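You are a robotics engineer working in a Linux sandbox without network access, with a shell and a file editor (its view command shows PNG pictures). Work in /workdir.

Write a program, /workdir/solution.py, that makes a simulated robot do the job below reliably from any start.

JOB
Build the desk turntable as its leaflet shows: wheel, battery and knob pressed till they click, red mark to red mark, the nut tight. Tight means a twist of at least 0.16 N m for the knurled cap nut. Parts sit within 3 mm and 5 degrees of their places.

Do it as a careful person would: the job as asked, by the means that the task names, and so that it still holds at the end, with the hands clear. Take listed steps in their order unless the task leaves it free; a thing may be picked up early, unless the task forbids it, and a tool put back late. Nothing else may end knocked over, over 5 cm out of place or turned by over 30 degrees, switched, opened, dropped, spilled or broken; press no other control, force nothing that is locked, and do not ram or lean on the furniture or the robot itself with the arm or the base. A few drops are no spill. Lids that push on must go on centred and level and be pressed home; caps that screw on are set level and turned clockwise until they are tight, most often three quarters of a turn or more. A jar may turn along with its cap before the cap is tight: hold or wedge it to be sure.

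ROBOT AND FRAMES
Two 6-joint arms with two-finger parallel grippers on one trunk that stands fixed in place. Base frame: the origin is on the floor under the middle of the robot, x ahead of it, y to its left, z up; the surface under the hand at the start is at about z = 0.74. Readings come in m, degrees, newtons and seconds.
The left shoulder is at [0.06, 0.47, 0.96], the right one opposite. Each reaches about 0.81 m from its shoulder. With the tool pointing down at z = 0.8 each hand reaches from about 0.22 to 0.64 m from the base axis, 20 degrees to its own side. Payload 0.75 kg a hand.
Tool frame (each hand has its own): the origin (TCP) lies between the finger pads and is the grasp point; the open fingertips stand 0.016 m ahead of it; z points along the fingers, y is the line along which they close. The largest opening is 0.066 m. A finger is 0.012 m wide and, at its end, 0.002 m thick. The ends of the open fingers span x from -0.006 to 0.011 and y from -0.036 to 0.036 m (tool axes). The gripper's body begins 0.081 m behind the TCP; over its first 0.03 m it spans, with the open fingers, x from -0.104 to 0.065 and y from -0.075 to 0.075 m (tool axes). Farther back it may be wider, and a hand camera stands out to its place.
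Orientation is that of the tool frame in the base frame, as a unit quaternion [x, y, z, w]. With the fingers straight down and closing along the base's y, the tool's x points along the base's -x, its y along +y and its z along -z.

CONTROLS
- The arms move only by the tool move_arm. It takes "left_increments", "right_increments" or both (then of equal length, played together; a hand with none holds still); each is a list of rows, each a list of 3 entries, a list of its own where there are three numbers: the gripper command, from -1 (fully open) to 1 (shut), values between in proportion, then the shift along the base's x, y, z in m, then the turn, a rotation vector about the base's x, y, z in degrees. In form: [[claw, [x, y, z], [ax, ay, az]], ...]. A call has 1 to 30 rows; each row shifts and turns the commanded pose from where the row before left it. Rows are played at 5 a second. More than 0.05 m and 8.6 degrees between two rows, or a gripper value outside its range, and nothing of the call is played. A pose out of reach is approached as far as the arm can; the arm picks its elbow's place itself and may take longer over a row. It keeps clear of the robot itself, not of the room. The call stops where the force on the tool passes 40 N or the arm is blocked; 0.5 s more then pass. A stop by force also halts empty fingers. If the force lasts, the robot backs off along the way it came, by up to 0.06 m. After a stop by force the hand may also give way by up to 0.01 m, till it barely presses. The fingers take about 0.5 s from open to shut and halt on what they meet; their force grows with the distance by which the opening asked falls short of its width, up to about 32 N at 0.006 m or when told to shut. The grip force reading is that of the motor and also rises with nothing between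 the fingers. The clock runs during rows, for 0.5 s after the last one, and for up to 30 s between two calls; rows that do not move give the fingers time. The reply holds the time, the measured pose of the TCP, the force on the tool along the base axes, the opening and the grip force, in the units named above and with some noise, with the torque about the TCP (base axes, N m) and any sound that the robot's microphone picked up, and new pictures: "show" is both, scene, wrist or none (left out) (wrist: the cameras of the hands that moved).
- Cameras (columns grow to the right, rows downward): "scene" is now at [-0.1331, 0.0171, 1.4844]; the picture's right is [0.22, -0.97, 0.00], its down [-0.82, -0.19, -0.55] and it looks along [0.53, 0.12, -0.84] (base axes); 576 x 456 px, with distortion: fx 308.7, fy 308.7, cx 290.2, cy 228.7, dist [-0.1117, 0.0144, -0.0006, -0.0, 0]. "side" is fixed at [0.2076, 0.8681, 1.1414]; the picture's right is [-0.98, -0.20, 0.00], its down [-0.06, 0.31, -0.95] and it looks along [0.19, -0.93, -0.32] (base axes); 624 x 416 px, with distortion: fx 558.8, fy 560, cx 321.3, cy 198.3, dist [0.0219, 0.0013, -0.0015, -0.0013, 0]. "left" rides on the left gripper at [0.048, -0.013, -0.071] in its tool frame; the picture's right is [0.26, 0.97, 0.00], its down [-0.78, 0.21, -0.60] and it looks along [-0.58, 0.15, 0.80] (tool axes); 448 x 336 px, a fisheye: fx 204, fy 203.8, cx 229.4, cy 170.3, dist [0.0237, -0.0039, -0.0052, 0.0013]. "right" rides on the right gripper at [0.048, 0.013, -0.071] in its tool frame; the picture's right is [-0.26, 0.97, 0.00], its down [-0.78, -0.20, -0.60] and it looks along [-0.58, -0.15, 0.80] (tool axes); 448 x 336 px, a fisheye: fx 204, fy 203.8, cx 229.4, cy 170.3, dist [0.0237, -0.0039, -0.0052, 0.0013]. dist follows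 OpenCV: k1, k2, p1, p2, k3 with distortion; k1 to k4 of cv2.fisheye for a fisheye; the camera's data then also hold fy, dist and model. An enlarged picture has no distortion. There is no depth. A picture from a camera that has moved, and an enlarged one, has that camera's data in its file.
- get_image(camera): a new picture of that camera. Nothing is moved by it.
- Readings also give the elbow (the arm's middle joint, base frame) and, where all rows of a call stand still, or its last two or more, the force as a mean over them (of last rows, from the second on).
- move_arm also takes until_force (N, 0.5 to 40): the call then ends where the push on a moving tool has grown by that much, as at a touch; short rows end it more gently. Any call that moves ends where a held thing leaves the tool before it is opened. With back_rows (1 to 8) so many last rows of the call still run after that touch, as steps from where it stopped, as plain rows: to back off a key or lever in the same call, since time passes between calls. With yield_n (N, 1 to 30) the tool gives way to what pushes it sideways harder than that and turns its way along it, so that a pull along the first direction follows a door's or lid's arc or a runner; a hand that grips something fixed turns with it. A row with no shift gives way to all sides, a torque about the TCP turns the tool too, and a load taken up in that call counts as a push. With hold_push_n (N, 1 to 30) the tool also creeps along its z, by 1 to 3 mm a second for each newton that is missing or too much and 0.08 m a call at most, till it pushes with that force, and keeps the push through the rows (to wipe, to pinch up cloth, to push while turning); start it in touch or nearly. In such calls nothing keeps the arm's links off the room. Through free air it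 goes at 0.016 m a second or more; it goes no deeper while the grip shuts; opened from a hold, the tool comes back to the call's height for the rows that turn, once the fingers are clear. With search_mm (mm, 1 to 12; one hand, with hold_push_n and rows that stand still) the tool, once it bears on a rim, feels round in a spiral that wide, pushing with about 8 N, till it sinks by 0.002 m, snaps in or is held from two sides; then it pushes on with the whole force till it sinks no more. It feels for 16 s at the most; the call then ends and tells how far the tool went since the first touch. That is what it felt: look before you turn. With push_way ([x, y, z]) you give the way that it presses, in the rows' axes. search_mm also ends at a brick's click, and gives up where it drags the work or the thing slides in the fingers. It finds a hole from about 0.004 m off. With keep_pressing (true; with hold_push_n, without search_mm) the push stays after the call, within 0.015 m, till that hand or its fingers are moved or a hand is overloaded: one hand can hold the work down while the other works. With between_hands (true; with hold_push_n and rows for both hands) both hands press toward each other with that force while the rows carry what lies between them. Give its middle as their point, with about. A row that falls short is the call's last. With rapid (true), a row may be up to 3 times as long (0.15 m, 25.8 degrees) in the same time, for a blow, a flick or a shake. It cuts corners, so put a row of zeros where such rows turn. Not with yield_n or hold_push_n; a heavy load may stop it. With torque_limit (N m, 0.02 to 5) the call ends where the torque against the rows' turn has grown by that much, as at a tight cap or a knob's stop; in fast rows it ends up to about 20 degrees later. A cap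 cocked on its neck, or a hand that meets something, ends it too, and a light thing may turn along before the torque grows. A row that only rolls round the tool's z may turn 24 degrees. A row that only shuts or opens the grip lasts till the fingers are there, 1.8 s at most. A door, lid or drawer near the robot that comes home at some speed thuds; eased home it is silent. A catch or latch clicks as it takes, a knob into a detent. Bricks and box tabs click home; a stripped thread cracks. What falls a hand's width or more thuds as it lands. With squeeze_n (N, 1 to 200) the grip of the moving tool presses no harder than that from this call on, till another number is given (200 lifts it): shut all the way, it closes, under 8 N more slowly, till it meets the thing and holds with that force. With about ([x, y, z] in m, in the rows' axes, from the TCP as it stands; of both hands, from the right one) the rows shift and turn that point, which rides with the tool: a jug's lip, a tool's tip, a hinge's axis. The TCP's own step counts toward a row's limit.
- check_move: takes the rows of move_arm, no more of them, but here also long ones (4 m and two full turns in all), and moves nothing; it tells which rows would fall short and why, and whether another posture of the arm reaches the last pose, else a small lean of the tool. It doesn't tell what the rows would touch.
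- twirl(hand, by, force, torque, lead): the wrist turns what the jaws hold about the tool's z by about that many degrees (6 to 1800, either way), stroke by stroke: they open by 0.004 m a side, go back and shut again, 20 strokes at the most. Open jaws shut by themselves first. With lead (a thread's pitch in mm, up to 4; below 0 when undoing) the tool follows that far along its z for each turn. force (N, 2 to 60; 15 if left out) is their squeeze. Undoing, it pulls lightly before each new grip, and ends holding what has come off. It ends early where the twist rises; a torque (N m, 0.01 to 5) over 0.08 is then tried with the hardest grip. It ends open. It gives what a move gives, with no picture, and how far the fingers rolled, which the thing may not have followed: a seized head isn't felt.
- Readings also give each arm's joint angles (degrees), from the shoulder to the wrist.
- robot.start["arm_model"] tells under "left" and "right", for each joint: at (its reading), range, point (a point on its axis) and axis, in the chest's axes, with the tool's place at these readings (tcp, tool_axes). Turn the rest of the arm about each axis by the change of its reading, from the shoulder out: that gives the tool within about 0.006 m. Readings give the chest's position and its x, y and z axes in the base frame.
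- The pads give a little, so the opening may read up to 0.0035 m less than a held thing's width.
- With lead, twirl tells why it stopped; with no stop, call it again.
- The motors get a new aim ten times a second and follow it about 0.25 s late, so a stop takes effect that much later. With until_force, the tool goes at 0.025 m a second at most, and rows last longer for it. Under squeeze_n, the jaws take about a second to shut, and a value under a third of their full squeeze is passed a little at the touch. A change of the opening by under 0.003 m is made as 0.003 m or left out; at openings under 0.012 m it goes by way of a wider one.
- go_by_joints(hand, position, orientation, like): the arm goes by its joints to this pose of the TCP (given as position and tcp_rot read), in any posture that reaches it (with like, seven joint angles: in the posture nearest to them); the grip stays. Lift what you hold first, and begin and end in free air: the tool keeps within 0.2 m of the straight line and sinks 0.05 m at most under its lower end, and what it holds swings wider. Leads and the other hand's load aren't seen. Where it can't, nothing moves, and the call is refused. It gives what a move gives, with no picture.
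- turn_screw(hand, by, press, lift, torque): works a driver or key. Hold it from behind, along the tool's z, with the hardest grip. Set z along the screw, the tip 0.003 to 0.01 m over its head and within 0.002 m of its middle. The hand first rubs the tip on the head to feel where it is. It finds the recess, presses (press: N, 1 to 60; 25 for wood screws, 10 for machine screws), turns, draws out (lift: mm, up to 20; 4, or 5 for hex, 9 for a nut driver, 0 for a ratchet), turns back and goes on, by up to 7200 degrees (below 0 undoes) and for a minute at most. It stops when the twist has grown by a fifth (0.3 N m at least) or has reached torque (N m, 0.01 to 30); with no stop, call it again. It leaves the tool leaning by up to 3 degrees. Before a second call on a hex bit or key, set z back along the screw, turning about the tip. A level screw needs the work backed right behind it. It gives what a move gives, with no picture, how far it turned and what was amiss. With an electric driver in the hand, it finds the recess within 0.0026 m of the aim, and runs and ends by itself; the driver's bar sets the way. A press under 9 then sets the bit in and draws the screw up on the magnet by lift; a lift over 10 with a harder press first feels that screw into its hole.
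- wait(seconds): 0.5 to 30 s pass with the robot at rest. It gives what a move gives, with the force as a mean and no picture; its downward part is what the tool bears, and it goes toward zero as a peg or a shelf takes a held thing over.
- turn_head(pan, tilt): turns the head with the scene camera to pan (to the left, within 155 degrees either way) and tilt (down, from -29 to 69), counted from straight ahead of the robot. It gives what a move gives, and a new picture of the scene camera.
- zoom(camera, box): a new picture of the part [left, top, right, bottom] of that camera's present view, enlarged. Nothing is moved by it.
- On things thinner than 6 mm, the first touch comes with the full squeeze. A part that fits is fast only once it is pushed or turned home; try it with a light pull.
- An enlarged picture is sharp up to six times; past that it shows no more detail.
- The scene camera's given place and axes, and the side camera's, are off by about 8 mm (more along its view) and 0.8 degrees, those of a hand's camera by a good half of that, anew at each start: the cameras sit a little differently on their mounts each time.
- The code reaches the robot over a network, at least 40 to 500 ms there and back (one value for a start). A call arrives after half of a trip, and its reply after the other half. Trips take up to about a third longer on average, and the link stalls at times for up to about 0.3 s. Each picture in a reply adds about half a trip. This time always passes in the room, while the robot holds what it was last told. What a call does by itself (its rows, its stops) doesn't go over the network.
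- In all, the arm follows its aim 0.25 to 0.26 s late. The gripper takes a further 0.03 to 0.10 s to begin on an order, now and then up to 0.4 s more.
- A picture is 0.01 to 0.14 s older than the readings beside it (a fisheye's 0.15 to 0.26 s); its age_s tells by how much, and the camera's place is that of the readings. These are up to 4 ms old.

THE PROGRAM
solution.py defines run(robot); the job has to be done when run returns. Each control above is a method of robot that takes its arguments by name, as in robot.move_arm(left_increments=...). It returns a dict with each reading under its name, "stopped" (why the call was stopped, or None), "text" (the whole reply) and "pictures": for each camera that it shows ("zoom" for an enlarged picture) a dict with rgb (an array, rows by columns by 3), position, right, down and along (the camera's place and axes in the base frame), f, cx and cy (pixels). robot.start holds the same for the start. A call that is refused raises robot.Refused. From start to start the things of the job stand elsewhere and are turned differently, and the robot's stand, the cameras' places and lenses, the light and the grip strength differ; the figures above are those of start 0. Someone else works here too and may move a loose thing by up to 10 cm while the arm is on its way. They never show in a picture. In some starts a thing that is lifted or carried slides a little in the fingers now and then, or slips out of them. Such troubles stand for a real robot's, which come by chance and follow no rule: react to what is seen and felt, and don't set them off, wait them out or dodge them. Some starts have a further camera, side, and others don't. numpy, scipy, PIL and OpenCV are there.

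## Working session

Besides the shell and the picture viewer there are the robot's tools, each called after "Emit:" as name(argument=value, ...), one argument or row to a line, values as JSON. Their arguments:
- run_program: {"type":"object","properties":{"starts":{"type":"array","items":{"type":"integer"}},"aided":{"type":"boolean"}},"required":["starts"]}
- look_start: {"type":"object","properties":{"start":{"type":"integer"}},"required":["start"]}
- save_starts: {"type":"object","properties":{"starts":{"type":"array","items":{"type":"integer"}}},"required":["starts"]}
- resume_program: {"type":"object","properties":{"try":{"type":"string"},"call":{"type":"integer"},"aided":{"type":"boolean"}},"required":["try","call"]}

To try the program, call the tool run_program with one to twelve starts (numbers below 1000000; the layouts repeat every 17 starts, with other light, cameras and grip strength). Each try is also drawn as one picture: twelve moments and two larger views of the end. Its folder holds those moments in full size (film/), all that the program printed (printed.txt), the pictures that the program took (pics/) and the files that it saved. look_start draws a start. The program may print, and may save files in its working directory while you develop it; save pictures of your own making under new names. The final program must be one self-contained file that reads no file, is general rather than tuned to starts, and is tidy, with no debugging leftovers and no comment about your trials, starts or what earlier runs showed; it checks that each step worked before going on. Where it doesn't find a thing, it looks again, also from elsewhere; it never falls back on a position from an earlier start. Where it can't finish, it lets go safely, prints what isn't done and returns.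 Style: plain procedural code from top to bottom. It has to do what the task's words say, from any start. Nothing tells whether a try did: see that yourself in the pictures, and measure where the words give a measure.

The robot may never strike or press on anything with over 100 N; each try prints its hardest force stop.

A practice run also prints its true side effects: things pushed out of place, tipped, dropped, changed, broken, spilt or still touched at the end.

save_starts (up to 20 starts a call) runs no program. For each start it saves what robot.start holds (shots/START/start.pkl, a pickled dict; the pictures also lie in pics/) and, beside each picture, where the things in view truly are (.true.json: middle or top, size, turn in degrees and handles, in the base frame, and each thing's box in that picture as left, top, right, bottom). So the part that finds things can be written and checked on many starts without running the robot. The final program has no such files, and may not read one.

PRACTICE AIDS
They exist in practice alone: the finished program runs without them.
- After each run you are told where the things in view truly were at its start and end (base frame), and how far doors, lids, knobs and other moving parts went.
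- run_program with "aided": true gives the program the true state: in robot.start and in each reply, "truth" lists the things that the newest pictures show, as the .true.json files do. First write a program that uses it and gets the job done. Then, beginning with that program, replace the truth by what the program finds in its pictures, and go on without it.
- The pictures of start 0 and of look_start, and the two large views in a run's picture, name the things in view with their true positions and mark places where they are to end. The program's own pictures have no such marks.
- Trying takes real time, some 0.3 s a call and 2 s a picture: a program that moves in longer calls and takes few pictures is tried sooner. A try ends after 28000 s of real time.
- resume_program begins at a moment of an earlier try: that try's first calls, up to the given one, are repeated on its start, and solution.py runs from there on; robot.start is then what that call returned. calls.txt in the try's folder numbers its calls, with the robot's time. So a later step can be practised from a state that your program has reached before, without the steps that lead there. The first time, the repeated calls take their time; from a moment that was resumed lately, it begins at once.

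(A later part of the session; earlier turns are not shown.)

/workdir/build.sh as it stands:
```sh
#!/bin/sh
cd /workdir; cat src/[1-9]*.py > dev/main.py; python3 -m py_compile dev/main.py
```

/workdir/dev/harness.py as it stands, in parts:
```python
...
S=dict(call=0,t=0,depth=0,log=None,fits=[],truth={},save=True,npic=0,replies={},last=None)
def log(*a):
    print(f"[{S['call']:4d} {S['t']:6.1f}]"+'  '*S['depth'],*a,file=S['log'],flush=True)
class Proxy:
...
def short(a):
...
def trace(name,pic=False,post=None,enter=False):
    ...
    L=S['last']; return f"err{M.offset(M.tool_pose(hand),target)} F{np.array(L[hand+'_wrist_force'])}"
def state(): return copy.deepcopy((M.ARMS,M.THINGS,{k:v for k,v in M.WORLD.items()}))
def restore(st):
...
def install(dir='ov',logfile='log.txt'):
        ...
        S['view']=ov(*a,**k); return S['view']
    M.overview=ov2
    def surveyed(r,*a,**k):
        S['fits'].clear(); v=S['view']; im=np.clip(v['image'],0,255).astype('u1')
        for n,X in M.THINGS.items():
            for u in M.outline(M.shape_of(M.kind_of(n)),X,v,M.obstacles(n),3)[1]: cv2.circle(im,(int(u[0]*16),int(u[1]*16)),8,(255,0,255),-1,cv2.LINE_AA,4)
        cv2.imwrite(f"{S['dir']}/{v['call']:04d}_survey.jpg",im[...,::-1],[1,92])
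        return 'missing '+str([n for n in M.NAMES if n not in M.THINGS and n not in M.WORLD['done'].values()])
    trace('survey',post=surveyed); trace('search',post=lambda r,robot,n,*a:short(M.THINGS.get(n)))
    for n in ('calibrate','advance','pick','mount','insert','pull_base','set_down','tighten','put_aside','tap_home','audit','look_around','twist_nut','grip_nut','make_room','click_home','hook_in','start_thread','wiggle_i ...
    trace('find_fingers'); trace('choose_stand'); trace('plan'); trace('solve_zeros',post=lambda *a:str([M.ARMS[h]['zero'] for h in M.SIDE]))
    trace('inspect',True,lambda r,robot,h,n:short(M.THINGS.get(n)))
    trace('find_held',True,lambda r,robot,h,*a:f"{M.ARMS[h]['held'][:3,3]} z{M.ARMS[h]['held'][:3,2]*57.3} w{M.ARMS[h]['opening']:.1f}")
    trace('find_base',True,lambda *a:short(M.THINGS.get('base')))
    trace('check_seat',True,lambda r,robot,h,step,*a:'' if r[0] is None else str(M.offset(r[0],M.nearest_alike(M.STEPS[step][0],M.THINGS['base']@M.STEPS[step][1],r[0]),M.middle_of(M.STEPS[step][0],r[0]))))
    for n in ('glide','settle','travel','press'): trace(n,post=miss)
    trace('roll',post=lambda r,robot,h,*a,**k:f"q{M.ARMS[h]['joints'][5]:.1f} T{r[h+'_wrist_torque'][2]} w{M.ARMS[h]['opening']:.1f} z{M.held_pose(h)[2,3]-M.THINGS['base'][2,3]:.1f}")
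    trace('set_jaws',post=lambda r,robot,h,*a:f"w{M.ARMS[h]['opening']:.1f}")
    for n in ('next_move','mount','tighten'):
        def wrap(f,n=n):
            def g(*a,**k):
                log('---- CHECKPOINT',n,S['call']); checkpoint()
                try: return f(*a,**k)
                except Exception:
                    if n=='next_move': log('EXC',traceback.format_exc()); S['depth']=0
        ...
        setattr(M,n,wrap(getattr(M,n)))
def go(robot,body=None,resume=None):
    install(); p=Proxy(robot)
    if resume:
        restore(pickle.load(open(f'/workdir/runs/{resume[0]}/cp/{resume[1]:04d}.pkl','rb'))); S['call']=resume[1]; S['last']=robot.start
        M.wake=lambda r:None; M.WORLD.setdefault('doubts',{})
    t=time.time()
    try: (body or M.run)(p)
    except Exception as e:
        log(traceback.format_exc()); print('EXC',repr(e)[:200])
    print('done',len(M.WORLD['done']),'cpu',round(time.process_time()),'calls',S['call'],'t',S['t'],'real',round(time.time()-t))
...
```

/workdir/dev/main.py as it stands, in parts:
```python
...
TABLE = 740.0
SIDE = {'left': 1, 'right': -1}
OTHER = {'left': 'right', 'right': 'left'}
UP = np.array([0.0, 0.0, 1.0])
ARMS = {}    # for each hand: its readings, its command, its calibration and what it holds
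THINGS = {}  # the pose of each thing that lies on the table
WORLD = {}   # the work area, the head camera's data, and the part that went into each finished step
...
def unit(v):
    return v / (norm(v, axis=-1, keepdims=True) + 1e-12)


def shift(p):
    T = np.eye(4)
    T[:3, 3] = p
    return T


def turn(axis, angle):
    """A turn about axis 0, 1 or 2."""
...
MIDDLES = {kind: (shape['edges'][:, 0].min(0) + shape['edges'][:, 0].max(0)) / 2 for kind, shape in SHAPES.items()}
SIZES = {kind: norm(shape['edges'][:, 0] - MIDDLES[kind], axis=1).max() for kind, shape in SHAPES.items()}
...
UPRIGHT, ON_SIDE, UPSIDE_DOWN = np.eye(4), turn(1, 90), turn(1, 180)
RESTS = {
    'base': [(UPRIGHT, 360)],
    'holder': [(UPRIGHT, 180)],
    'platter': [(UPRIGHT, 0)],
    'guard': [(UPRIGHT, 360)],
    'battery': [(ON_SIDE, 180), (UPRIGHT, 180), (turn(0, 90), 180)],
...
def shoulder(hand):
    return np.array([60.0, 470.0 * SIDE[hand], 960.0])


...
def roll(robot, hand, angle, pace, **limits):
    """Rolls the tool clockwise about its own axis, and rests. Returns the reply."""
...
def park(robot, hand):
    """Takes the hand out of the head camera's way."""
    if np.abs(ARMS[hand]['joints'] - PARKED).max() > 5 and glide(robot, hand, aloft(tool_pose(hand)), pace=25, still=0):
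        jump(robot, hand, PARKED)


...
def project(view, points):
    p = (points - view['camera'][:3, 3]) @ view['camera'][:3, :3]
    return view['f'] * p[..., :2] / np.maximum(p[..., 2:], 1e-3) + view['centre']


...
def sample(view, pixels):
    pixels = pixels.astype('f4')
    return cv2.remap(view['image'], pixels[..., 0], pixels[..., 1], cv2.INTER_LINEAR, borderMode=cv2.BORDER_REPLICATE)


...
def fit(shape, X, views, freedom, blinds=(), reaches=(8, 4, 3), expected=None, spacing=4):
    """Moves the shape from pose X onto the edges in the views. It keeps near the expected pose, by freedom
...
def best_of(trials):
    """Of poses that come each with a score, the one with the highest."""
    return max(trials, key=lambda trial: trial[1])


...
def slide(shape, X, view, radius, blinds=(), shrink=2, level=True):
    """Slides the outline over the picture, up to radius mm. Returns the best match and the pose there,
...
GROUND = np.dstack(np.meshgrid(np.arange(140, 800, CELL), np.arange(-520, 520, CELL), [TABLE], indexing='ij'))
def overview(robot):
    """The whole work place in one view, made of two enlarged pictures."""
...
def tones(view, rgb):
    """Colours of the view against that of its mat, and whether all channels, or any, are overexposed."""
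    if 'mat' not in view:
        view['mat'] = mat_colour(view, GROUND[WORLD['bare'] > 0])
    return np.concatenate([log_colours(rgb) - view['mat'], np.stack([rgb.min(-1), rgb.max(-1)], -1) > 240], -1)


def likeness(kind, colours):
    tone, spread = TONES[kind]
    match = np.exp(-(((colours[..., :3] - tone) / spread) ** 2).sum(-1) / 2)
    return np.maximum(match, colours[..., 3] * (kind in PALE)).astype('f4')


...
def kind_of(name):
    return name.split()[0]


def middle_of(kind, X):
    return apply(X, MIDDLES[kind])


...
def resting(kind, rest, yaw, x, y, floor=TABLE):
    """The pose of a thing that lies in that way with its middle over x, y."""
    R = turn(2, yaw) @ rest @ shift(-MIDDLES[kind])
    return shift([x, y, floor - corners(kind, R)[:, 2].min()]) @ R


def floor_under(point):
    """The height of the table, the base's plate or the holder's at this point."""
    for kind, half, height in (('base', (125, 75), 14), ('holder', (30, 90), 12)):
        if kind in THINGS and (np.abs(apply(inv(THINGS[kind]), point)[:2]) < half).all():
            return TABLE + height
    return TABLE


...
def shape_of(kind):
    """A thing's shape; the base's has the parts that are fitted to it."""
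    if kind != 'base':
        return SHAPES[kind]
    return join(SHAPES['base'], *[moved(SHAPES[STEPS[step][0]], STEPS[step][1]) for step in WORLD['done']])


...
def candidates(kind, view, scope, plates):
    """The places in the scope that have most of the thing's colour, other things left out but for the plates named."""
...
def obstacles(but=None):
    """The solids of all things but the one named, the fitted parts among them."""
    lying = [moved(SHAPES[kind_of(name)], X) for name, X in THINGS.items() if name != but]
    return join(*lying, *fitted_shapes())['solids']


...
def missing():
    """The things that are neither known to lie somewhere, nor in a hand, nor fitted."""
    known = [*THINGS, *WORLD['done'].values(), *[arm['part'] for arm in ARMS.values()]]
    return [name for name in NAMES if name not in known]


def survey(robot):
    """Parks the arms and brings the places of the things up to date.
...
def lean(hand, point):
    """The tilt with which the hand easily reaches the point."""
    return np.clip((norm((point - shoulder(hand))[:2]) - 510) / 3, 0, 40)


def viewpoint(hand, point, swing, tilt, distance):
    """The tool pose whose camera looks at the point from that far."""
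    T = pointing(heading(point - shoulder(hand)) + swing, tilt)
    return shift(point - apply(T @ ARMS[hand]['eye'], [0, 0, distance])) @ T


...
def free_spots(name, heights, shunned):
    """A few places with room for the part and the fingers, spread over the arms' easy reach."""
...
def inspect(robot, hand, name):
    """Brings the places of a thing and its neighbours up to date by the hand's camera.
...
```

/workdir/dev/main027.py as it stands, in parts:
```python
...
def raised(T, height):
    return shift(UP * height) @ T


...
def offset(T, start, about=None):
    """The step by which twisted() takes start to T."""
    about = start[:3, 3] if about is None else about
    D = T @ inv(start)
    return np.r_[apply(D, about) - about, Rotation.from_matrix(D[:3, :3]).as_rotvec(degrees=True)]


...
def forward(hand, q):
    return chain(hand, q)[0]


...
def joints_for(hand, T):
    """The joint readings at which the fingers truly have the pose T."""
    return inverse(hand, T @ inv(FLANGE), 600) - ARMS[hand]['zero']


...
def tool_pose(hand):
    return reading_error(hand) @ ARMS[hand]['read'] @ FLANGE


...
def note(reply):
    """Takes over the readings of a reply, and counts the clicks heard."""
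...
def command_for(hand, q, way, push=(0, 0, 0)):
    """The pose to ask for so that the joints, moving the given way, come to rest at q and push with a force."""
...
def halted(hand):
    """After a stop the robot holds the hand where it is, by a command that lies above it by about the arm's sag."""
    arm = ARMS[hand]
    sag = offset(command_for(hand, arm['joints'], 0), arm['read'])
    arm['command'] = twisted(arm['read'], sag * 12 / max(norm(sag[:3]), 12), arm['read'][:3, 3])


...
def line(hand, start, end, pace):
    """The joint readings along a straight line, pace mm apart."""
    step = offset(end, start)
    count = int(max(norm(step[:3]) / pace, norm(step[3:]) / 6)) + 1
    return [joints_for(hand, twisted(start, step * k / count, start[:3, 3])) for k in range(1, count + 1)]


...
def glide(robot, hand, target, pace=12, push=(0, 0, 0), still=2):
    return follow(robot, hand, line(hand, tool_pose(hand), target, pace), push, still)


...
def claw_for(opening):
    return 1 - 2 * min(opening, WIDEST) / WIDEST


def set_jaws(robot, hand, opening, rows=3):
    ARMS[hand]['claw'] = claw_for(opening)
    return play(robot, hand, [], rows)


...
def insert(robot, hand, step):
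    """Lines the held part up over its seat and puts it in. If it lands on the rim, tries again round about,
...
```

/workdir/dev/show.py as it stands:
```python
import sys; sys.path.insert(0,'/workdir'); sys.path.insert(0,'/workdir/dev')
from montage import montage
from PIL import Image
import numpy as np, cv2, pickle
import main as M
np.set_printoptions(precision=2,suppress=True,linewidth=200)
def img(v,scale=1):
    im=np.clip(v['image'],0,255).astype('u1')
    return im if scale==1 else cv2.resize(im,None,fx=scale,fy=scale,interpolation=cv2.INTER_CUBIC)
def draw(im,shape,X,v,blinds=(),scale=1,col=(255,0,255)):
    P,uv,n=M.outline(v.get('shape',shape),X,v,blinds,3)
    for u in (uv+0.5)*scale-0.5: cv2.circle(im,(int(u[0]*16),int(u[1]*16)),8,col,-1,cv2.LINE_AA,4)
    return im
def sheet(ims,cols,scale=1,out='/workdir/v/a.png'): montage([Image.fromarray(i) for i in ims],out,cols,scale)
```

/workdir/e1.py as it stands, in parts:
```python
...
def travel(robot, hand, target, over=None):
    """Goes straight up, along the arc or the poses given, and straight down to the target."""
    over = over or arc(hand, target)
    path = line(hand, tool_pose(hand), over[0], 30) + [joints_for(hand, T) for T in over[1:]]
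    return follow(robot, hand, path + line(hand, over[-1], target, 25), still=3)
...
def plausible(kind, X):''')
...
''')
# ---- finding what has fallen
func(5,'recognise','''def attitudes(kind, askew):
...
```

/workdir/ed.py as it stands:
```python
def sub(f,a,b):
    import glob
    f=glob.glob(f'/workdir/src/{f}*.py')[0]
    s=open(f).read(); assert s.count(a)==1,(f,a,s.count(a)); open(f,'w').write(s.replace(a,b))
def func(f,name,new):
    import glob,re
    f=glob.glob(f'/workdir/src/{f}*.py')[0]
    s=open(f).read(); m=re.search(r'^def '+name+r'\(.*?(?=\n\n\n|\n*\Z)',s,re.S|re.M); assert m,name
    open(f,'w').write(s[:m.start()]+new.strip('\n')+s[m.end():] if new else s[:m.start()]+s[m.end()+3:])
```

```bash
cd /workdir && python3 - <<'E'
s=open('e1.py').read()
s=s[:s.index("# ---- finding what has fallen")]
s+='''
func(5,'recognise',\'\'\'def attitudes(kind, view, askew):
    """Groups of turns in which a thing may lie: one for each way of resting or, askew, one for all ways of leaning.
    The head's camera can't tell a round thing that is upside down from one that is upright."""
    if askew:
        return [[turn(2, yaw) @ turn(1, tilt) @ turn(2, spin) for yaw in range(0, 360, 20) for tilt in range(10, 180, 20)
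                 for spin in np.arange(0, {'motor': 90, 'battery': 180, 'guard': 360}.get(kind, 1), 22.5)]]
    return [[turn(2, yaw) @ rest for yaw in np.arange(0, period or 1, 5 if SIZES[kind] > 60 else 15)]
            for rest, period in RESTS[kind] if rest is not UPSIDE_DOWN or view['source'] != 'scene']


def recognise(kind, view, point, radius, blinds=(), askew=False):
    """The pose of the thing that best fits the view within radius of the point, and how well it fits."""
    shape, eye = shape_of(kind), view['camera'][:3, 3]
    shrink = int(np.clip(SIZES[kind] * view['f'] / norm(point - eye) / 12, 1, 5))
    reaches, freedom = (3 * shrink + 2, 2 * shrink + 1, 3), (6, 6, 6, 10, 10, 10) if askew else (6, 6, 1, 1, 1, 10)
    floors = {TABLE} if SIZES[kind] > 90 else {TABLE, floor_under(point + unit(eye - point) * 10), floor_under(point)}
    trials = []
    for rank, group in enumerate(attitudes(kind, view, askew)):
        found = []
        for rest, floor in product(group, floors):
            height = middle_of(kind, resting(kind, rest, 0, 0, floor))[2]
            x, y, _ = point + (eye - point) * (height - point[2]) / (eye - point)[2]
            match, X = slide(shape, resting(kind, rest, x, y, floor), view, radius, blinds, shrink)
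            doubt = 0.03 * rank + 0.1 * (len(floors) > 1 and floor != floor_under(middle_of(kind, X)))
            found.append((match - doubt, doubt, X))
        for _, doubt, X in sorted(found, key=lambda trial: -trial[0])[:16 if askew else 4]:
            X, quality = fit(shape, X, [view], freedom, blinds, reaches, spacing=min(shrink + 1, 4))
            trials.append((X, quality - doubt))
    return best_of(trials)
\'\'\')
sub(1,"import cv2\\n","from itertools import product\\n\\nimport cv2\\n")
sub(5,"""def resting(kind, rest, yaw, x, y, floor=TABLE):""","""def resting(kind, rest, x, y, floor=TABLE):""")
sub(5,"R = turn(2, yaw) @ rest @ shift(-MIDDLES[kind])","R = rest @ shift(-MIDDLES[kind])")
sub(6,"""resting(kind, rest, yaw, x, y) for x, y, _ in free_spots(name, heights, shunned) for rest, period in rests
            for yaw""","""resting(kind, turn(2, yaw) @ rest, x, y) for x, y, _ in free_spots(name, heights, shunned)
            for rest, period in rests for yaw""")
sub(5,"""    within, around = [(likeness(kind, tones(view, view['image'][mask > 0])) > 0.15).mean() for mask in (inside, ring)]
""","""    on_plate = SIZES[kind] < 90 and floor_under(middle_of(kind, X)) > TABLE
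    within, around = [np.mean(likeness(kind, colours) > np.maximum(0.15, on_plate * likeness('base', colours)))
                      for colours in (tones(view, view['image'][mask > 0]) for mask in (inside, ring))]
""")
sub(5,"""    WORLD['bare'] = bare & area
""","""    WORLD['bare'] = bare & area
    WORLD['colours'] = cv2.GaussianBlur(tones(view, sample(view, project(view, GROUND + 20 * UP)))[..., :3], (0, 0), 1)
""")
sub(5,"""def search(robot, name, view, scope):""","""def whereabouts(name):
    \\"\\"\\"The cells where a thing can be: once it has been picked up, those that have changed since, and its place then.\\"\\"\\"
    if name not in WORLD['picked']:
        return 1
    colours, place = WORLD['picked'][name]
    changed = (norm((WORLD['colours'] - colours) / [0.08, 0.08, 0.2], axis=2) > 1).astype('u1')
    changed = cv2.morphologyEx(changed, cv2.MORPH_OPEN, np.ones((4, 4)))
    return widened(changed, 16) | (norm((GROUND - place)[..., :2], axis=2) < 30)


def search(robot, name, view, scope):""")
sub(5,"""    for name in missing():
        search(robot, name, view, cv2.erode(WORLD['area'] | np.roll(WORLD['area'], -15, 1), np.ones((5, 5))))
""","""    scope = cv2.erode(WORLD['area'] | np.roll(WORLD['area'], -15, 1), np.ones((5, 5)))
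    for name in missing():
        search(robot, name, view, scope & whereabouts(name))
""")
sub(5,"""            THINGS[name] = doubtful[name]
""","""            THINGS[name] = doubtful[name]
    return view
""")
sub(5,"""so it keeps its place until a hand has looked there.\\"\\"\\"""","""so it keeps its place until a hand has looked there.
    Returns the overview.\\"\\"\\"""")
sub(8,"""    if quality < 0.5:
        WORLD['in vain']""","""    if quality < 0.68 and kind != 'base' and name in WORLD['picked']:
        leaning, match = recognise(kind, view, middle, 25, obstacles(but=name), askew=True)
        X, quality = best_of([(X, quality), (leaning, (match - 0.05) * plausible(kind, leaning, but=name))])
    if quality < 0.5:
        WORLD['in vain']""")
sub(5,"""def plausible(kind, X):""","""def plausible(kind, X, but=None):""")
sub(5,"""    others = obstacles()
""","""    others = obstacles(but)
""")
sub(8,"""def gripping(hand):""","""def examine(robot, name):
    \\"\\"\\"Inspects a thing from above with the nearer hand. Tells whether it is there.\\"\\"\\"
    middle = middle_of(kind_of(name), THINGS[name])
    hand = min(SIDE, key=lambda hand: norm(middle - shoulder(hand)))
    park(robot, OTHER[hand])
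    travel(robot, hand, viewpoint(hand, middle, 0, lean(hand, middle) / 3, 220))
    return inspect(robot, hand, name) is not None


def retrieve(robot, name, view):
    \\"\\"\\"Seeks a part that has fallen, and may lie askew, where its colour has turned up in the overview since.\\"\\"\\"
    kind = kind_of(name)
    for point in candidates(kind, view, WORLD['around'] & whereabouts(name), ('base', 'holder'))[:2]:
        THINGS[name] = resting(kind, UPRIGHT, *point[:2], floor_under(point))
        if examine(robot, name):
            return


def gripping(hand):""")
sub(8,"""            del THINGS[name]
            arm.update""","""            WORLD['picked'][name] = WORLD['colours'], middle_of(kind_of(name), THINGS.pop(name))
            arm.update""")
sub(9,"'in vain': {}, 'stuck': [],","'in vain': {}, 'picked': {}, 'stuck': [],")
sub(9,"""    hand = min(SIDE, key=lambda hand: norm(middle - shoulder(hand)))
    travel(robot, hand, viewpoint(hand, middle, 0, lean(hand, middle) / 3, 220))
    if inspect(robot, hand, name) is None:
        return
""","""    if not examine(robot, name):
        return
""")
sub(9,"""        survey(robot)
        if WORLD['calibrated']:
""","""        view = survey(robot)
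        for name in missing():
            if name in WORLD['picked'] and name != 'base':
                retrieve(robot, name, view)
        if WORLD['calibrated']:
""")
'''
open('e1.py','w').write(s)
E
python3 e1.py && ./build.sh && sed -n 1,12p dev/main.py && grep -n "def inspect" -A32 src/8_handling.py | tail -16; cat t12.py | head -50
```

```text
"""Builds the desk turntable.

Every part is found by fitting its outline to the pictures. The base is pulled into easy reach,
and the parts are fitted in the leaflet's order, each one checked before the next.
Lengths are in mm, angles in degrees, forces in N; a pose is a 4 x 4 matrix.
"""
from itertools import product

import cv2
import numpy as np
from numpy.linalg import inv, norm
from scipy.optimize import least_squares
39-        leaning, match = recognise(kind, view, middle, 25, obstacles(but=name), askew=True)
40-        X, quality = best_of([(X, quality), (leaning, (match - 0.05) * plausible(kind, leaning, but=name))])
41-    if quality < 0.5:
42-        WORLD['in vain'].setdefault(kind, []).append(THINGS.pop(name)[:3, 3])
43-        return None
44-    THINGS[name] = read_label(X, view, THINGS[name]) if kind == 'battery' else X
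45-    sink = np.clip(TABLE - min(corners(kind_of(each), THINGS[each])[:, 2].min() for each in seen), 0, 8)
46-    THINGS.update({each: raised(THINGS[each], sink) for each in seen})
47-    return sink
48-
49-
50-def examine(robot, name):
51-    """Inspects a thing from above with the nearer hand. Tells whether it is there."""
52-    middle = middle_of(kind_of(name), THINGS[name])
53-    hand = min(SIDE, key=lambda hand: norm(middle - shoulder(hand)))
54-    park(robot, OTHER[hand])
# offline planning on the true layouts
import sys,time,json; sys.path.insert(0,'/workdir/dev')
from show import *; from truth import things
N={'turntable base':'base','roller holder':'holder','brass bearing':'bearing','stepper motor':'motor','dotted platter':'platter','wheel guard':'guard','drive wheel':'wheel','knurled cap nut':'nut','battery pack':'battery','speed knob':'knob','roller':'roller'}
for h in M.SIDE: M.ARMS[h]=dict(zero=np.zeros(6),setbacks=[])
def load(s):
    M.THINGS.clear(); W=M.WORLD; W['done']={}; W['leaflet']=[]; W['stuck']=[]; k=0; T=things(s)
    line=[t['centre'][1] for t in T if 'plug' in t['name']]; line=max(line)*1000+55 if line else -330
    for t in T:
        if t['name'] not in N: continue
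        n=N[t['name']]; c=np.array(t['centre'])*1000
        if n=='roller':
            k+=1; n=f'roller {k}'; rest=M.RESTS['roller'][{751:1,753:2}.get(round(c[2]),0)][0]
        else: rest=M.RESTS[n][0][0]
        M.THINGS[n]=M.resting(M.kind_of(n),rest,t['yaw'],c[0],c[1],752 if n[:6]=='roller' and c[2]>760 else 740)
    if 'holder' not in M.THINGS:
        import glob,pickle
        for f in sorted(glob.glob(f'runs/017_start{s}/cp/*.pkl'))[2:]:
            D=pickle.load(open(f,"rb"))[1]
            if "holder" in D: M.THINGS["holder"]=D["holder"]; break
    G=M.GROUND; W['area']=((G[...,0]>220)&(G[...,0]<700)&(G[...,1]>line)&(G[...,1]<line+620)).astype('u1'); W['bare']=W['area']
def tilt(T): return int(M.angle_between(T[:3,2],-M.UP))
def do(name,seat,shun=None):
    out=''
    for i in range(4):
        p=M.plan(name,seat,shun)
        if p is None: return out+' NONE'
        out+=f" {p['hand'][0]}{tilt(p['pick'])}>{tilt(p['put'])}({p['cost']:.0f})"
        if p['place'] is None: return out
        M.THINGS[name]=p['place']; out+='*'
        if shun is not None: return out
    return out+' LOOP'
if __name__=='__main__':
  for s in map(int,sys.argv[1:]) if sys.argv[1:] else range(17):
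    load(s); t=time.time(); X=M.THINGS['base']; Y=M.choose_stand(); C=M.corridor(X,Y)
    print(s,X[:2,3],'->',Y[:2,3],round(M.awkwardness(Y),1),'missing',[n for n in M.NAMES if n not in M.THINGS])
    o=''
    for n in M.in_the_way(C):
        if n=='holder': o+=' HOLDER'; continue
        seat=[Y@S for k,S in M.STEPS if k==M.kind_of(n)][0]; o+=' '+n+do(n,seat,C|M.footprint([Y],25))
    print('   clear',o); M.THINGS['base']=Y; o=''
    for i,(k,S) in enumerate(M.STEPS):
        ns=[n for n in M.THINGS if M.kind_of(n)==k]
        if not ns: continue
        n=ns[0]; o+=' '+k[:3]+do(n,Y@S); M.WORLD['done'][i]=n; del M.THINGS[n]
    print('   ',o,round(time.time()-t))
```

```bash
cd /workdir && sed -i "s/M.resting(M.kind_of(n),rest,t\['yaw'\],c\[0\]/M.resting(M.kind_of(n),M.turn(2,t['yaw'])@rest,c[0]/" t12.py && (python3 t12.py 0 1 2 3 4 5 6 7 8 > v/p0.txt & python3 t12.py 9 10 11 12 13 14 15 16 > v/p1.txt; wait); cat v/p0.txt v/p1.txt | grep -v "^[0-9]" | grep -v "clear $" | sed -E 's/\(([0-4])\)//g' | cut -c1-260
```

```text
   clear  bearing l0>0* motor l7>7* wheel r0>0* nut l0>0* battery r7>7(10)* knob l0>0*
     rol l0>0 rol l0>0 rol l15>28(5)* l17>30 mot l0>0 bea l0>0 whe r7>7 pla r22>22 nut l0>0 gua r0>0 kno l7>7 bat r45>45(7)* r0>0 7
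   clear  roller 2 l0>0* guard r0>0* battery r45>45(6)*
     rol l7>37(6) rol l0>0 rol l0>0(6)* l7>7 mot l7>7 bea l0>0 whe l15>15 pla r15>15 nut l15>15* l0>0 gua r0>0 kno r0>0 bat r0>0 13
   clear  guard r0>0* wheel r15>15* knob r7>7*
     rol l7>7 rol r15>15 rol l15>0(5) mot l37>37 bea l15>15 whe r0>0 pla r7>7 nut r0>0 gua r0>0 kno r7>7 bat r30>60(7)* r0>0 3
   clear  roller 1 l7>7* roller 2 l0>0* motor r7>7* guard l15>15* nut l7>7* knob r15>15*
     rol l0>0 rol l0>0 rol l0>0 mot r0>0 bea l0>0 whe l15>15 pla r22>22 nut l0>0 gua l15>15 kno r15>15 bat r30>60(7)* r0>0 8
   clear  motor r7>7* guard r7>7* wheel l0>0*
     rol l22>22 rol l7>37(6) rol l0>0 mot r0>0 bea l0>0 whe l7>7 pla r15>15 nut r15>15(8)* l15>15* l0>0 gua r0>0 kno r0>0 bat r30>60(9)* r0>0 6
   clear  guard r22>22(7)* knob r0>0*
     rol l15>15 rol r37>7(6) rol l0>15 mot r52>52(16)* r7>7 bea l22>22 whe r22>22 pla r7>7 nut r0>0 gua r30>30 kno r0>0 bat r7>7(10)* r45>45(7)* r0>0 7
   clear  bearing l15>15* guard r0>0* wheel l0>0* nut l0>0* knob r22>22*
     rol l17>30 rol l0>0 rol l0>0 mot r0>0 bea l0>0 whe l7>7 pla r15>15 nut l0>0 gua r0>0 kno r0>0 bat r37>52(6)* r0>0 3
   clear  roller 1 l15>0(7)* motor l0>0(63)* guard r0>0* wheel l7>7* nut r0>0*
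     rol l0>0 rol l37>37 rol l15>0(7) mot l7>7 bea l0>0 whe l7>7 pla r15>15 nut r0>0 gua r0>0 kno r0>0 bat r7>7(9)* r45>45(6)* r0>0 11
   clear  motor r0>0* nut r7>7* battery l45>45(7)* knob r7>7*
     rol l15>15 rol l30>33 rol l22>37 mot r0>0 bea l22>22 whe r22>22 pla r0>0 nut r0>0 gua r7>7 kno r7>7 bat r7>7 2
   clear  roller 1 l7>7* roller 3 l0>0* guard r0>0* nut r0>0(5)*
     rol l0>0 rol l7>7 rol l0>0 mot l15>15 bea l0>0 whe l15>15 pla r15>15 nut r0>0 gua r0>0 kno r0>0 bat r30>60(8)* r0>0 9
   clear  roller 3 l0>0* wheel l7>7* nut r7>7(6)* knob r0>0*
     rol l0>0 rol l7>37(6) rol l0>0 mot l7>7 bea l0>0 whe l7>7 pla r15>15 nut r0>0 gua r0>0 kno r0>0 bat r0>0(9)* r45>45(6)* r0>0 11
   clear  roller 2 l0>0* motor r7>7* nut r15>15*
     rol l27>22(5) rol l22>22 rol l7>7 mot r0>0 bea l7>7 whe l22>22 pla r0>0 nut r0>0 gua r0>0 kno r0>0 bat r7>7(9)* r45>45(6)* r0>0 8
   clear  motor r7>7* guard r0>0* wheel l7>7* nut r0>0*
     rol l0>0 rol l7>7 rol l0>0 mot r7>7 bea l0>0 whe l7>7 pla r15>15 nut r0>0 gua r0>0 kno r22>22 bat r0>0(9)* r45>45(6)* r0>0 4
   clear  roller 3 l15>0(20)* motor r0>0* wheel r7>7* nut r0>0* battery l45>45(11)*
     rol l0>0 rol l10>45 rol l0>0 mot r0>0 bea l0>0 whe r0>0 pla r7>7 nut r0>0 gua r0>0 kno r0>0 bat l22>22(6)* r22>22 8
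   clear  wheel l0>0*
     rol l22>26 rol l7>7 rol l7>16 mot r15>15 bea l15>15 whe l7>7 pla r7>7 nut r0>0 gua r22>22 kno l7>7 bat r37>52(7)* l0>0 2
   clear  bearing l0>0* motor r15>15* wheel r0>0* battery r7>7(10)*
     rol l7>7 rol l7>37 rol l9>37 mot r0>0 bea l0>0 whe r0>0 pla r15>15 nut r15>15(8)* l22>22* l0>0 gua l7>7 kno r0>0 bat r37>52(7)* r0>0 3
   clear  roller 1 r0>0* bearing r15>15* guard r22>22(5)* nut r22>22(5)* battery r45>45(15)* knob r0>0*
     rol r0>0 rol l37>37 rol l7>16 mot r15>15 bea r15>15 whe l37>37 pla r0>0 nut r0>0 gua r22>22 kno r0>0 bat l0>0* r15>15 8
```

```bash
cd /workdir && python3 - <<'E'
s=open('dev/harness.py').read()
s=s.replace("'start_thread','wiggle_in')","'start_thread','wiggle_in','retrieve','examine')")
s=s.replace("for n in ('glide','settle','travel','press'): trace(n,post=miss)","for n in ('glide','settle','travel','press'): trace(n,post=miss)\n    trace('lower_in')")
s=s.replace("trace('inspect',True,lambda r,robot,h,n:short(M.THINGS.get(n)))","trace('inspect',True,lambda r,robot,h,n:short(M.THINGS.get(n))+told(n))")
s=s.replace("post=lambda r,robot,n,*a:short(M.THINGS.get(n)))","post=lambda r,robot,n,*a:short(M.THINGS.get(n))+told(n))")
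s=s.replace("def state():",'''def told(n):
    if n not in S.get('dropped',()): return ''
    k=M.kind_of(n); X=M.THINGS.get(n)
    return ' MID'+('-' if X is None else str(M.middle_of(k,X).round()))+' TRUE'+str([([round(1000*c) for c in t['centre']],t['tilt']) for name,ts in S['truth'].items() if k in name and ('holder' not in name and 'guard' not in name or k=='guard') for t in ts])
def dropper(counts,seed):
    rng=np.random.default_rng(seed); travel=M.travel; S['dropped']=set()
    def t(robot,hand,target,over=None):
        arm=M.ARMS[hand]
        if over is None or counts.get(M.kind_of(arm['part']),0)<rng.random(): return travel(robot,hand,target,over)
        counts[M.kind_of(arm['part'])]-=1
        path=M.line(hand,M.tool_pose(hand),over[0],30)+[M.joints_for(hand,T) for T in over[1:]]+M.line(hand,over[-1],target,25)
        k=rng.integers(1,len(path)+1); cs=[M.command_for(hand,q,0) for q in path[:k+3]]; rows=[]
        for i,c in enumerate(cs+cs[-1:]*2):
            st=M.offset(c,arm['command']); n=int(max(M.norm(st[:3])/48,M.norm(st[3:])/8.4))+1; arm['command']=c
            rows+=[[1 if i<k else M.claw_for(arm['width']+12),(st[:3]/n/1000).tolist(),(st[3:]/n).tolist()]]*n
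        for f in range(0,len(rows),30):
            if M.note(robot.move_arm(**{hand+'_increments':rows[f:f+30]}))['stopped']: M.halted(hand); break
        arm['claw']=M.claw_for(arm['width']+12); M.glide(robot,hand,M.raised(M.tool_pose(hand),40)); M.set_jaws(robot,hand,0,5)
        log('DROP',arm['part'],k,len(path),short(M.forward(hand,path[k-1]))); S['dropped'].add(arm['part']); return False
    M.travel=t
def state():''')
s=s.replace("def go(robot,body=None,resume=None):\n    install(); p=Proxy(robot)","def go(robot,body=None,resume=None,drops=None):\n    install(); p=Proxy(robot)\n    if drops: dropper(drops,int(os.getcwd().split('start')[-1])); M.PATIENCE=20")
s=s.replace("M.WORLD.setdefault('doubts',{})","M.WORLD.setdefault('picked',{})")
open('dev/harness.py','w').write(s)
E
cat > solution.py <<'E'
import sys; sys.path.insert(0,'/workdir/dev')
import harness as H
def run(robot): H.go(robot,drops={'motor':3,'bearing':2,'platter':2,'battery':2,'roller':0.3,'wheel':0.5,'nut':0.5,'guard':0.7,'knob':0.5})
E
```

```text
(no output)
```

Emit:
run_program(
  starts=[76,79,78,72],
  aided=true,
)

```text
start 76: the program ran to its end; ended at 815 s after 431 calls; force stops 0; side effects: none; picture: runs/028_start76/film.png
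truly, at the start (base frame, m): turntable base middle [0.544, -0.074, 0.781], turned -76.0 degrees; roller middle [0.36, 0.087, 0.752], turned -20.0 degrees; roller middle [0.382, 0.187, 0.752], turned -162.0 degrees; roller middle [0.608, 0.187, 0.752], turned 17.0 degrees; brass bearing middle [0.298, 0.164, 0.754], turned 25.0 degrees; stepper motor middle [0.379, -0.22, 0.76], turned -160.0 degrees; dotted platter middle [0.53, -0.316, 0.755], turned -167.0 degrees; wheel guard middle [0.366, -0.323, 0.768], turned 58.0 degrees; drive wheel middle [0.33, 0.108, 0.747], turned 134.0 degrees; knurled cap nut middle [0.343, 0.01, 0.748], turned 99.0 degrees; battery pack middle [0.382, -0.06, 0.751], turned 166.0 degrees; speed knob middle [0.383, -0.128, 0.75], turned -41.0 degrees; roller holder middle [0.523, 0.135, 0.756], turned -90.0 degrees; white plug middle [0.3, -0.479, 0.746], turned 0.0 degrees; white plug middle [0.346, -0.479, 0.746], turned 0.0 degrees; green plug middle [0.405, -0.479, 0.745], turned 0.0 degrees
truly, at the end (base frame, m): turntable base middle [0.442, -0.109, 0.781], turned -49.0 degrees; roller middle [0.379, -0.038, 0.77], turned -49.0 degrees; roller middle [0.396, -0.121, 0.77], turned -109.0 degrees; roller middle [0.462, -0.065, 0.77], turned 11.0 degrees; brass bearing middle [0.298, 0.164, 0.754], turned 25.0 degrees; stepper motor middle [0.415, -0.149, 0.769], turned -99.0 degrees; dotted platter middle [0.53, -0.316, 0.755], turned -167.0 degrees; wheel guard middle [0.366, -0.323, 0.768], turned 58.0 degrees; drive wheel middle [0.33, 0.108, 0.747], turned 134.0 degrees; knurled cap nut middle [0.288, -0.28, 0.748], turned 82.0 degrees; battery pack middle [0.288, 0.006, 0.751], turned 141.0 degrees; speed knob middle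 [0.297, -0.22, 0.75], turned -24.0 degrees; white plug middle [0.3, -0.479, 0.746], turned 0.0 degrees; white plug middle [0.346, -0.479, 0.746], turned 0.0 degrees; green plug middle [0.405, -0.479, 0.745], turned 0.0 degrees; white lead middle [0.323, -0.594, 0.743]
Not done: the motor is not fitted; the bearing is not fitted; the wheel is not fitted; the platter is not fitted; the nut is not fitted; the guard is not fitted; the knob is not fitted; the battery is not fitted.
done 3 cpu 69 calls 431 t 815.2 real 811

start 79: the program ran to its end; ended at 2869 s after 1429 calls; force stops 0; side effects: none; picture: runs/028_start79/film.png
truly, at the start (base frame, m): turntable base middle [0.56, -0.001, 0.781], turned -83.0 degrees; roller middle [0.66, 0.229, 0.751], turned 49.0 degrees; roller middle [0.317, 0.052, 0.752], turned 121.0 degrees; roller middle [0.331, 0.254, 0.752], turned 121.0 degrees; brass bearing middle [0.371, 0.198, 0.754], turned -178.0 degrees; stepper motor middle [0.392, -0.026, 0.76], turned 177.0 degrees; dotted platter middle [0.556, -0.26, 0.755], turned -98.0 degrees; wheel guard middle [0.416, -0.32, 0.768], turned -51.0 degrees; drive wheel middle [0.35, 0.15, 0.747], turned -5.0 degrees; knurled cap nut middle [0.439, 0.015, 0.748], turned -173.0 degrees; battery pack middle [0.302, -0.339, 0.751], turned -138.0 degrees; speed knob middle [0.385, -0.223, 0.75], turned -57.0 degrees; roller holder middle [0.531, 0.195, 0.756], turned -98.0 degrees; white plug middle [0.346, -0.429, 0.746], turned 0.0 degrees; white plug middle [0.3, -0.429, 0.746], turned 0.0 degrees; green plug middle [0.405, -0.429, 0.745], turned 0.0 degrees
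truly, at the end (base frame, m): turntable base middle [0.381, -0.001, 0.781], turned -54.0 degrees; roller middle [0.335, -0.01, 0.77], turned 66.0 degrees; roller middle [0.325, 0.075, 0.77], turned 126.0 degrees; roller middle [0.404, 0.04, 0.77], turned -174.0 degrees; brass bearing middle [0.354, 0.035, 0.769], turned 22.0 degrees; stepper motor middle [0.405, -0.034, 0.768], turned 36.0 degrees; dotted platter middle [0.43, -0.028, 0.802], turned -76.0 degrees; wheel guard middle [0.086, -0.201, 0.064], turned 99.0 degrees; drive wheel middle [0.405, -0.034, 0.786], turned 18.0 degrees; knurled cap nut middle [0.416, 0.239, 0.748], turned -113.0 degrees; battery pack middle [0.302, -0.339, 0.751], turned -138.0 degrees; speed knob middle [0.385, -0.223, 0.75], turned -57.0 degrees; white plug middle [0.3, -0.429, 0.746], turned 0.0 degrees; white lead middle [0.323, -0.544, 0.743]; white plug middle [0.346, -0.429, 0.746], turned 0.0 degrees; green plug middle [0.405, -0.429, 0.745], turned 0.0 degrees
Not done: the platter is not fitted; the nut is not fitted; the guard is not fitted; the knob is not fitted; the battery is not fitted.
done 6 cpu 275 calls 1429 t 2868.3 real 3300

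start 78: the program ran to its end; ended at 707 s after 404 calls; force stops 0; side effects: none; picture: runs/028_start78/film.png
truly, at the start (base frame, m): turntable base middle [0.556, -0.02, 0.781], turned -88.0 degrees; roller middle [0.369, 0.202, 0.752], turned 79.0 degrees; roller middle [0.431, 0.194, 0.752], turned 90.0 degrees; roller middle [0.346, 0.063, 0.752], turned 177.0 degrees; brass bearing middle [0.28, 0.19, 0.754], turned -93.0 degrees; stepper motor middle [0.535, 0.241, 0.76], turned -61.0 degrees; dotted platter middle [0.54, -0.269, 0.755], turned -141.0 degrees; wheel guard middle [0.353, -0.173, 0.768], turned 54.0 degrees; drive wheel middle [0.399, 0.128, 0.747], turned 134.0 degrees; knurled cap nut middle [0.411, -0.014, 0.748], turned -10.0 degrees; battery pack middle [0.394, -0.256, 0.751], turned -164.0 degrees; speed knob middle [0.444, -0.094, 0.75], turned 74.0 degrees; roller holder middle [0.535, 0.175, 0.756], turned -90.0 degrees; white plug middle [0.3, -0.429, 0.746], turned 0.0 degrees; white plug middle [0.346, -0.429, 0.746], turned 0.0 degrees; copper heat sink middle [0.458, 0.45, 0.757], turned -84.0 degrees
truly, at the end (base frame, m): turntable base middle [0.378, 0.003, 0.781], turned -46.0 degrees; roller middle [0.394, 0.048, 0.77], turned -166.0 degrees; roller middle [0.333, -0.013, 0.77], turned 74.0 degrees; roller middle [0.312, 0.07, 0.77], turned 134.0 degrees; brass bearing middle [0.28, 0.19, 0.754], turned -93.0 degrees; stepper motor middle [0.394, -0.04, 0.769], turned -36.0 degrees; dotted platter middle [0.54, -0.269, 0.755], turned -141.0 degrees; wheel guard middle [0.284, -0.212, 0.764], turned -164.0 degrees; drive wheel middle [0.419, 0.237, 0.747], turned 134.0 degrees;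 knurled cap nut middle [0.332, 0.234, 0.748], turned -82.0 degrees; battery pack middle [0.394, -0.256, 0.751], turned -164.0 degrees; speed knob middle [0.365, -0.195, 0.75], turned 103.0 degrees; white plug middle [0.3, -0.429, 0.746], turned 0.0 degrees; white plug middle [0.346, -0.429, 0.746], turned 0.0 degrees; white lead middle [0.323, -0.543, 0.743]; green plug middle [0.405, -0.429, 0.745], turned 0.0 degrees
Not done: the motor is not fitted; the bearing is not fitted; the wheel is not fitted; the platter is not fitted; the nut is not fitted; the guard is not fitted; the knob is not fitted; the battery is not fitted.
done 3 cpu 97 calls 404 t 707.0 real 740

start 72: the program ran to its end; ended at 1322 s after 785 calls; force stops 0; side effects: none; picture: runs/028_start72/film.png
truly, at the start (base frame, m): turntable base middle [0.566, 0.008, 0.781], turned -90.0 degrees; roller middle [0.61, 0.177, 0.764], turned 145.0 degrees; roller middle [0.493, 0.17, 0.764], turned 58.0 degrees; roller middle [0.44, 0.242, 0.752], turned -133.0 degrees; brass bearing middle [0.306, 0.173, 0.754], turned 122.0 degrees; stepper motor middle [0.349, 0.003, 0.76], turned -89.0 degrees; dotted platter middle [0.59, -0.273, 0.755], turned 101.0 degrees; wheel guard middle [0.423, -0.02, 0.768], turned -36.0 degrees; drive wheel middle [0.436, 0.097, 0.747], turned 172.0 degrees; knurled cap nut middle [0.405, -0.214, 0.748], turned 159.0 degrees; battery pack middle [0.445, -0.155, 0.751], turned 82.0 degrees; speed knob middle [0.317, -0.174, 0.75], turned -130.0 degrees; roller holder middle [0.523, 0.185, 0.756], turned -90.0 degrees; copper heat sink middle [0.458, 0.45, 0.757], turned -84.0 degrees; white plug middle [0.3, -0.429, 0.746], turned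 0.0 degrees
truly, at the end (base frame, m): turntable base middle [0.34, 0.014, 0.781], turned -85.0 degrees; roller middle [0.296, 0.03, 0.77], turned -145.0 degrees; roller middle [0.382, 0.038, 0.77], turned -25.0 degrees; roller middle [0.332, 0.108, 0.77], turned 95.0 degrees; brass bearing middle [0.336, 0.059, 0.769], turned 120.0 degrees; stepper motor middle [0.344, -0.026, 0.768], turned 95.0 degrees; dotted platter middle [0.501, -0.096, 0.766], turned 104.0 degrees; wheel guard middle [0.323, -0.269, 0.768], turned -106.0 degrees; drive wheel middle [0.344, -0.026, 0.786], turned 146.0 degrees; knurled cap nut middle [0.405, -0.214, 0.748], turned 159.0 degrees; battery pack middle [0.453, -0.159, 0.751], turned 45.0 degrees; speed knob middle [0.317, -0.174, 0.75], turned -130.0 degrees; white plug middle [0.3, -0.429, 0.746], turned 0.0 degrees; white lead middle [0.323, -0.544, 0.743]; white plug middle [0.346, -0.429, 0.746], turned 0.0 degrees; green plug middle [0.405, -0.429, 0.745], turned 0.0 degrees
Not done: the platter is not fitted; the nut is not fitted; the guard is not fitted; the knob is not fitted; the battery is not fitted.
done 6 cpu 115 calls 785 t 1321.8 real 1696
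```

```bash
cd /workdir && cat > dl <<'E'
#!/bin/bash
# dl RUN from to : drop log
grep -E "DROP|TRUE|EXC|Error|retrieve [a-z]|make_room [a-z]|look_around|= plan .* -> None|= pick .*None|<< |= insert.*None|audit|heard thud" runs/$1/log.txt | grep -v "= look_around\|= audit\|= retrieve" | awk -v a=${2:-0} -v b=${3:-99999} '{n=substr($0,2,4)+0; if(n>=a&&n<=b) print}' | sed -E 's/^\[ *([0-9]+) +([0-9]+)\.[0-9]\] */\1 /; s/ +/ /g; s/ (left|right) / /; s/ = / /; s/-> None//; s/(plan [a-z]+( [0-9])?) <[^>]*>/\1/; s/\.[0-9]([, ])/\1/g; s/the commanded pose is now.*//' | awk '{k=$0; sub(/^[0-9]+ /,"",k); if(k!=p)print; p=k}' | cut -c1-${W:-150}
E
chmod +x dl; ./dl 028_start76 | head -50
```

```text
75 DROP battery 14 29 <338,1,827 t47 y-129>
82 search battery . .  <275,2,750 t89 y-38> MID[290. 7. 751.] TRUE[([288, 6, 751], 90)]
108 DROP motor 8 8 <284,-160,795 t1 y-123>
115 search motor . .  <286,-157,739 t2 y62> MID[ 285. -158. 760.] TRUE[([283, -158, 760], 0)]
126 DROP nut 1 18 <346,4,790 t4 y-134>
133 search nut . .  <340,0,739 t0 y3> MID[340. 1. 748.] TRUE[([340, 0, 748], 0)]
135 inspect nut -> 1.17 [[0.75, 0.87]] <342,0,740 t0 y1> MID[342. 1. 748.] TRUE[([340, 0, 748], 0)]
155 pick -> {hand=right width=10 pick=<533,-30,803 t22 y-135> put=<417,-77,803 t22 y-135> place=None cost=1.27 pose=<546,-72,739 t0 y-75>} 
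170 pick -> {hand=left width=24 pick=<360,88,763 t15 y160> put=<380,-36,780 t14 y132> place=None cost=0.45 pose=<361,88,751 t89 y-9>} 
196 pick -> {hand=left width=25.40 pick=<382,186,764 t7 y108> put=<462,-58,780 t37 y102> place=None cost=3.76 pose=<382,187,752 t90 y-71>} 
200 DROP roller 1 5 13 <420,95,812 t17 y107>
207 search roller 1 . .  <423,46,751 t42 y17> MID[423. 46. 751.] TRUE[([379, -37, 770], 11), ([423, 45, 751], 83), ([608, 187, 752], 0)]
212 pick -> {hand=left width=25.40 pick=<608,190,763 t22 y107> put=<462,-58,780 t37 y102> place=None cost=4.43 pose=<608,188,752 t89 y20>} 
234 inspect roller 1 -> 0.62 [[0, 0.85, 0.76]] <423,46,751 t42 y18> MID[424. 46. 752.] TRUE[([379, -38, 770], 11), ([423, 45, 751], 83), ([462, -65, 7
250 inspect roller 1 -> 0.96 [[0.92, 0.81]] <358,44,751 t42 y49> MID[358. 44. 751.] TRUE[([379, -38, 770], 11), ([356, 45, 751], 97), ([462, -65, 770]
254 pick -> {hand=right width=24 pick=<354,42,761 t33 y-153> put=<399,-117,780 t15 y-108> place=None cost=0.94 pose=<358,44,750 t42 y49>} 
277 inspect motor -> 1.78 [[0.91, 0.8]] <286,-158,742 t1 y60> MID[ 286. -159. 762.] TRUE[([283, -158, 760], 0)]
280 pick -> {hand=right width=28 pick=<287,-156,769 t1 y-120> put=<473,-136,776 t0 y-139> place=None cost=0.01 pose=<286,-158,740 t1 y60>} 
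284 DROP motor 9 12 <450,-136,842 t1 y-139>
291 search motor . .  <433,-154,754 t0 y42> MID[ 433. -154. 775.] TRUE[([432, -155, 775], 0)]
293 inspect motor -> 0.01 [[0.87, 0.82]] <434,-153,754 t0 y43> MID[ 434. -153. 775.] TRUE[([432, -155, 775], 0)]
297 pick -> {hand=right width=28 pick=<436,-155,783 t0 y133> put=<473,-137,778 t1 y-138> place=None cost=0.11 pose=<434,-153,754 t0 y43>} 
301 DROP motor 5 16 <443,-156,825 t2 y150>
308 search motor . .  <406,-146,768 t88 y-156> MID[ 426. -150. 768.] TRUE[([415, -149, 769], 90)]
310 inspect motor -> 0.00 [[0.74, 0.78]] <437,-150,767 t89 y36> MID[ 418. -147. 767.] TRUE[([415, -149, 769], 90)]
310 plan motor None  
310 pick  
314 plan motor  
314 make_room motor <40,0,7 t0 y0>
316 inspect motor -> 0.37 [[0.78, 0.69]] <438,-149,767 t89 y92> MID[ 419. -147. 768.] TRUE[([415, -149, 769], 90)]
316 plan motor  
321 make_room motor <40,0,7 t0 y0>
323 inspect motor -> 0.27 [[0.77, 0.72]] <437,-150,768 t89 y148> MID[ 418. -148. 769.] TRUE[([415, -149, 769], 90)]
323 plan motor  
328 make_room motor <40,0,7 t0 y0>
330 inspect motor -> 1.53 [[0.75, 0.72]] <437,-150,768 t89 y166> MID[ 417. -148. 769.] TRUE[([415, -149, 769], 90)]
330 plan motor  
335 make_room motor <40,0,7 t0 y0>
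337 inspect motor -> 0.46 [[0.77, 0.73]] <437,-150,768 t89 y163> MID[ 418. -148. 769.] TRUE[([415, -149, 769], 90)]
337 plan motor  
342 make_room motor <40,0,7 t0 y0>
344 inspect motor -> 0.43 [[0.76, 0.72]] <437,-150,768 t89 y155> MID[ 418. -147. 769.] TRUE[([415, -149, 769], 90)]
344 plan motor  
349 make_room motor <40,0,7 t0 y0>
351 inspect motor -> 0.39 [[0.75, 0.73]] <437,-150,768 t89 y164> MID[ 418. -148. 769.] TRUE[([415, -149, 769], 90)]
351 plan motor  
356 make_room motor <40,0,7 t0 y0>
358 inspect motor -> 0.40 [[0.76, 0.7]] <437,-150,768 t89 y173> MID[ 418. -148. 769.] TRUE[([415, -149, 769], 90)]
358 plan motor  
363 make_room motor <40,0,7 t0 y0>
```

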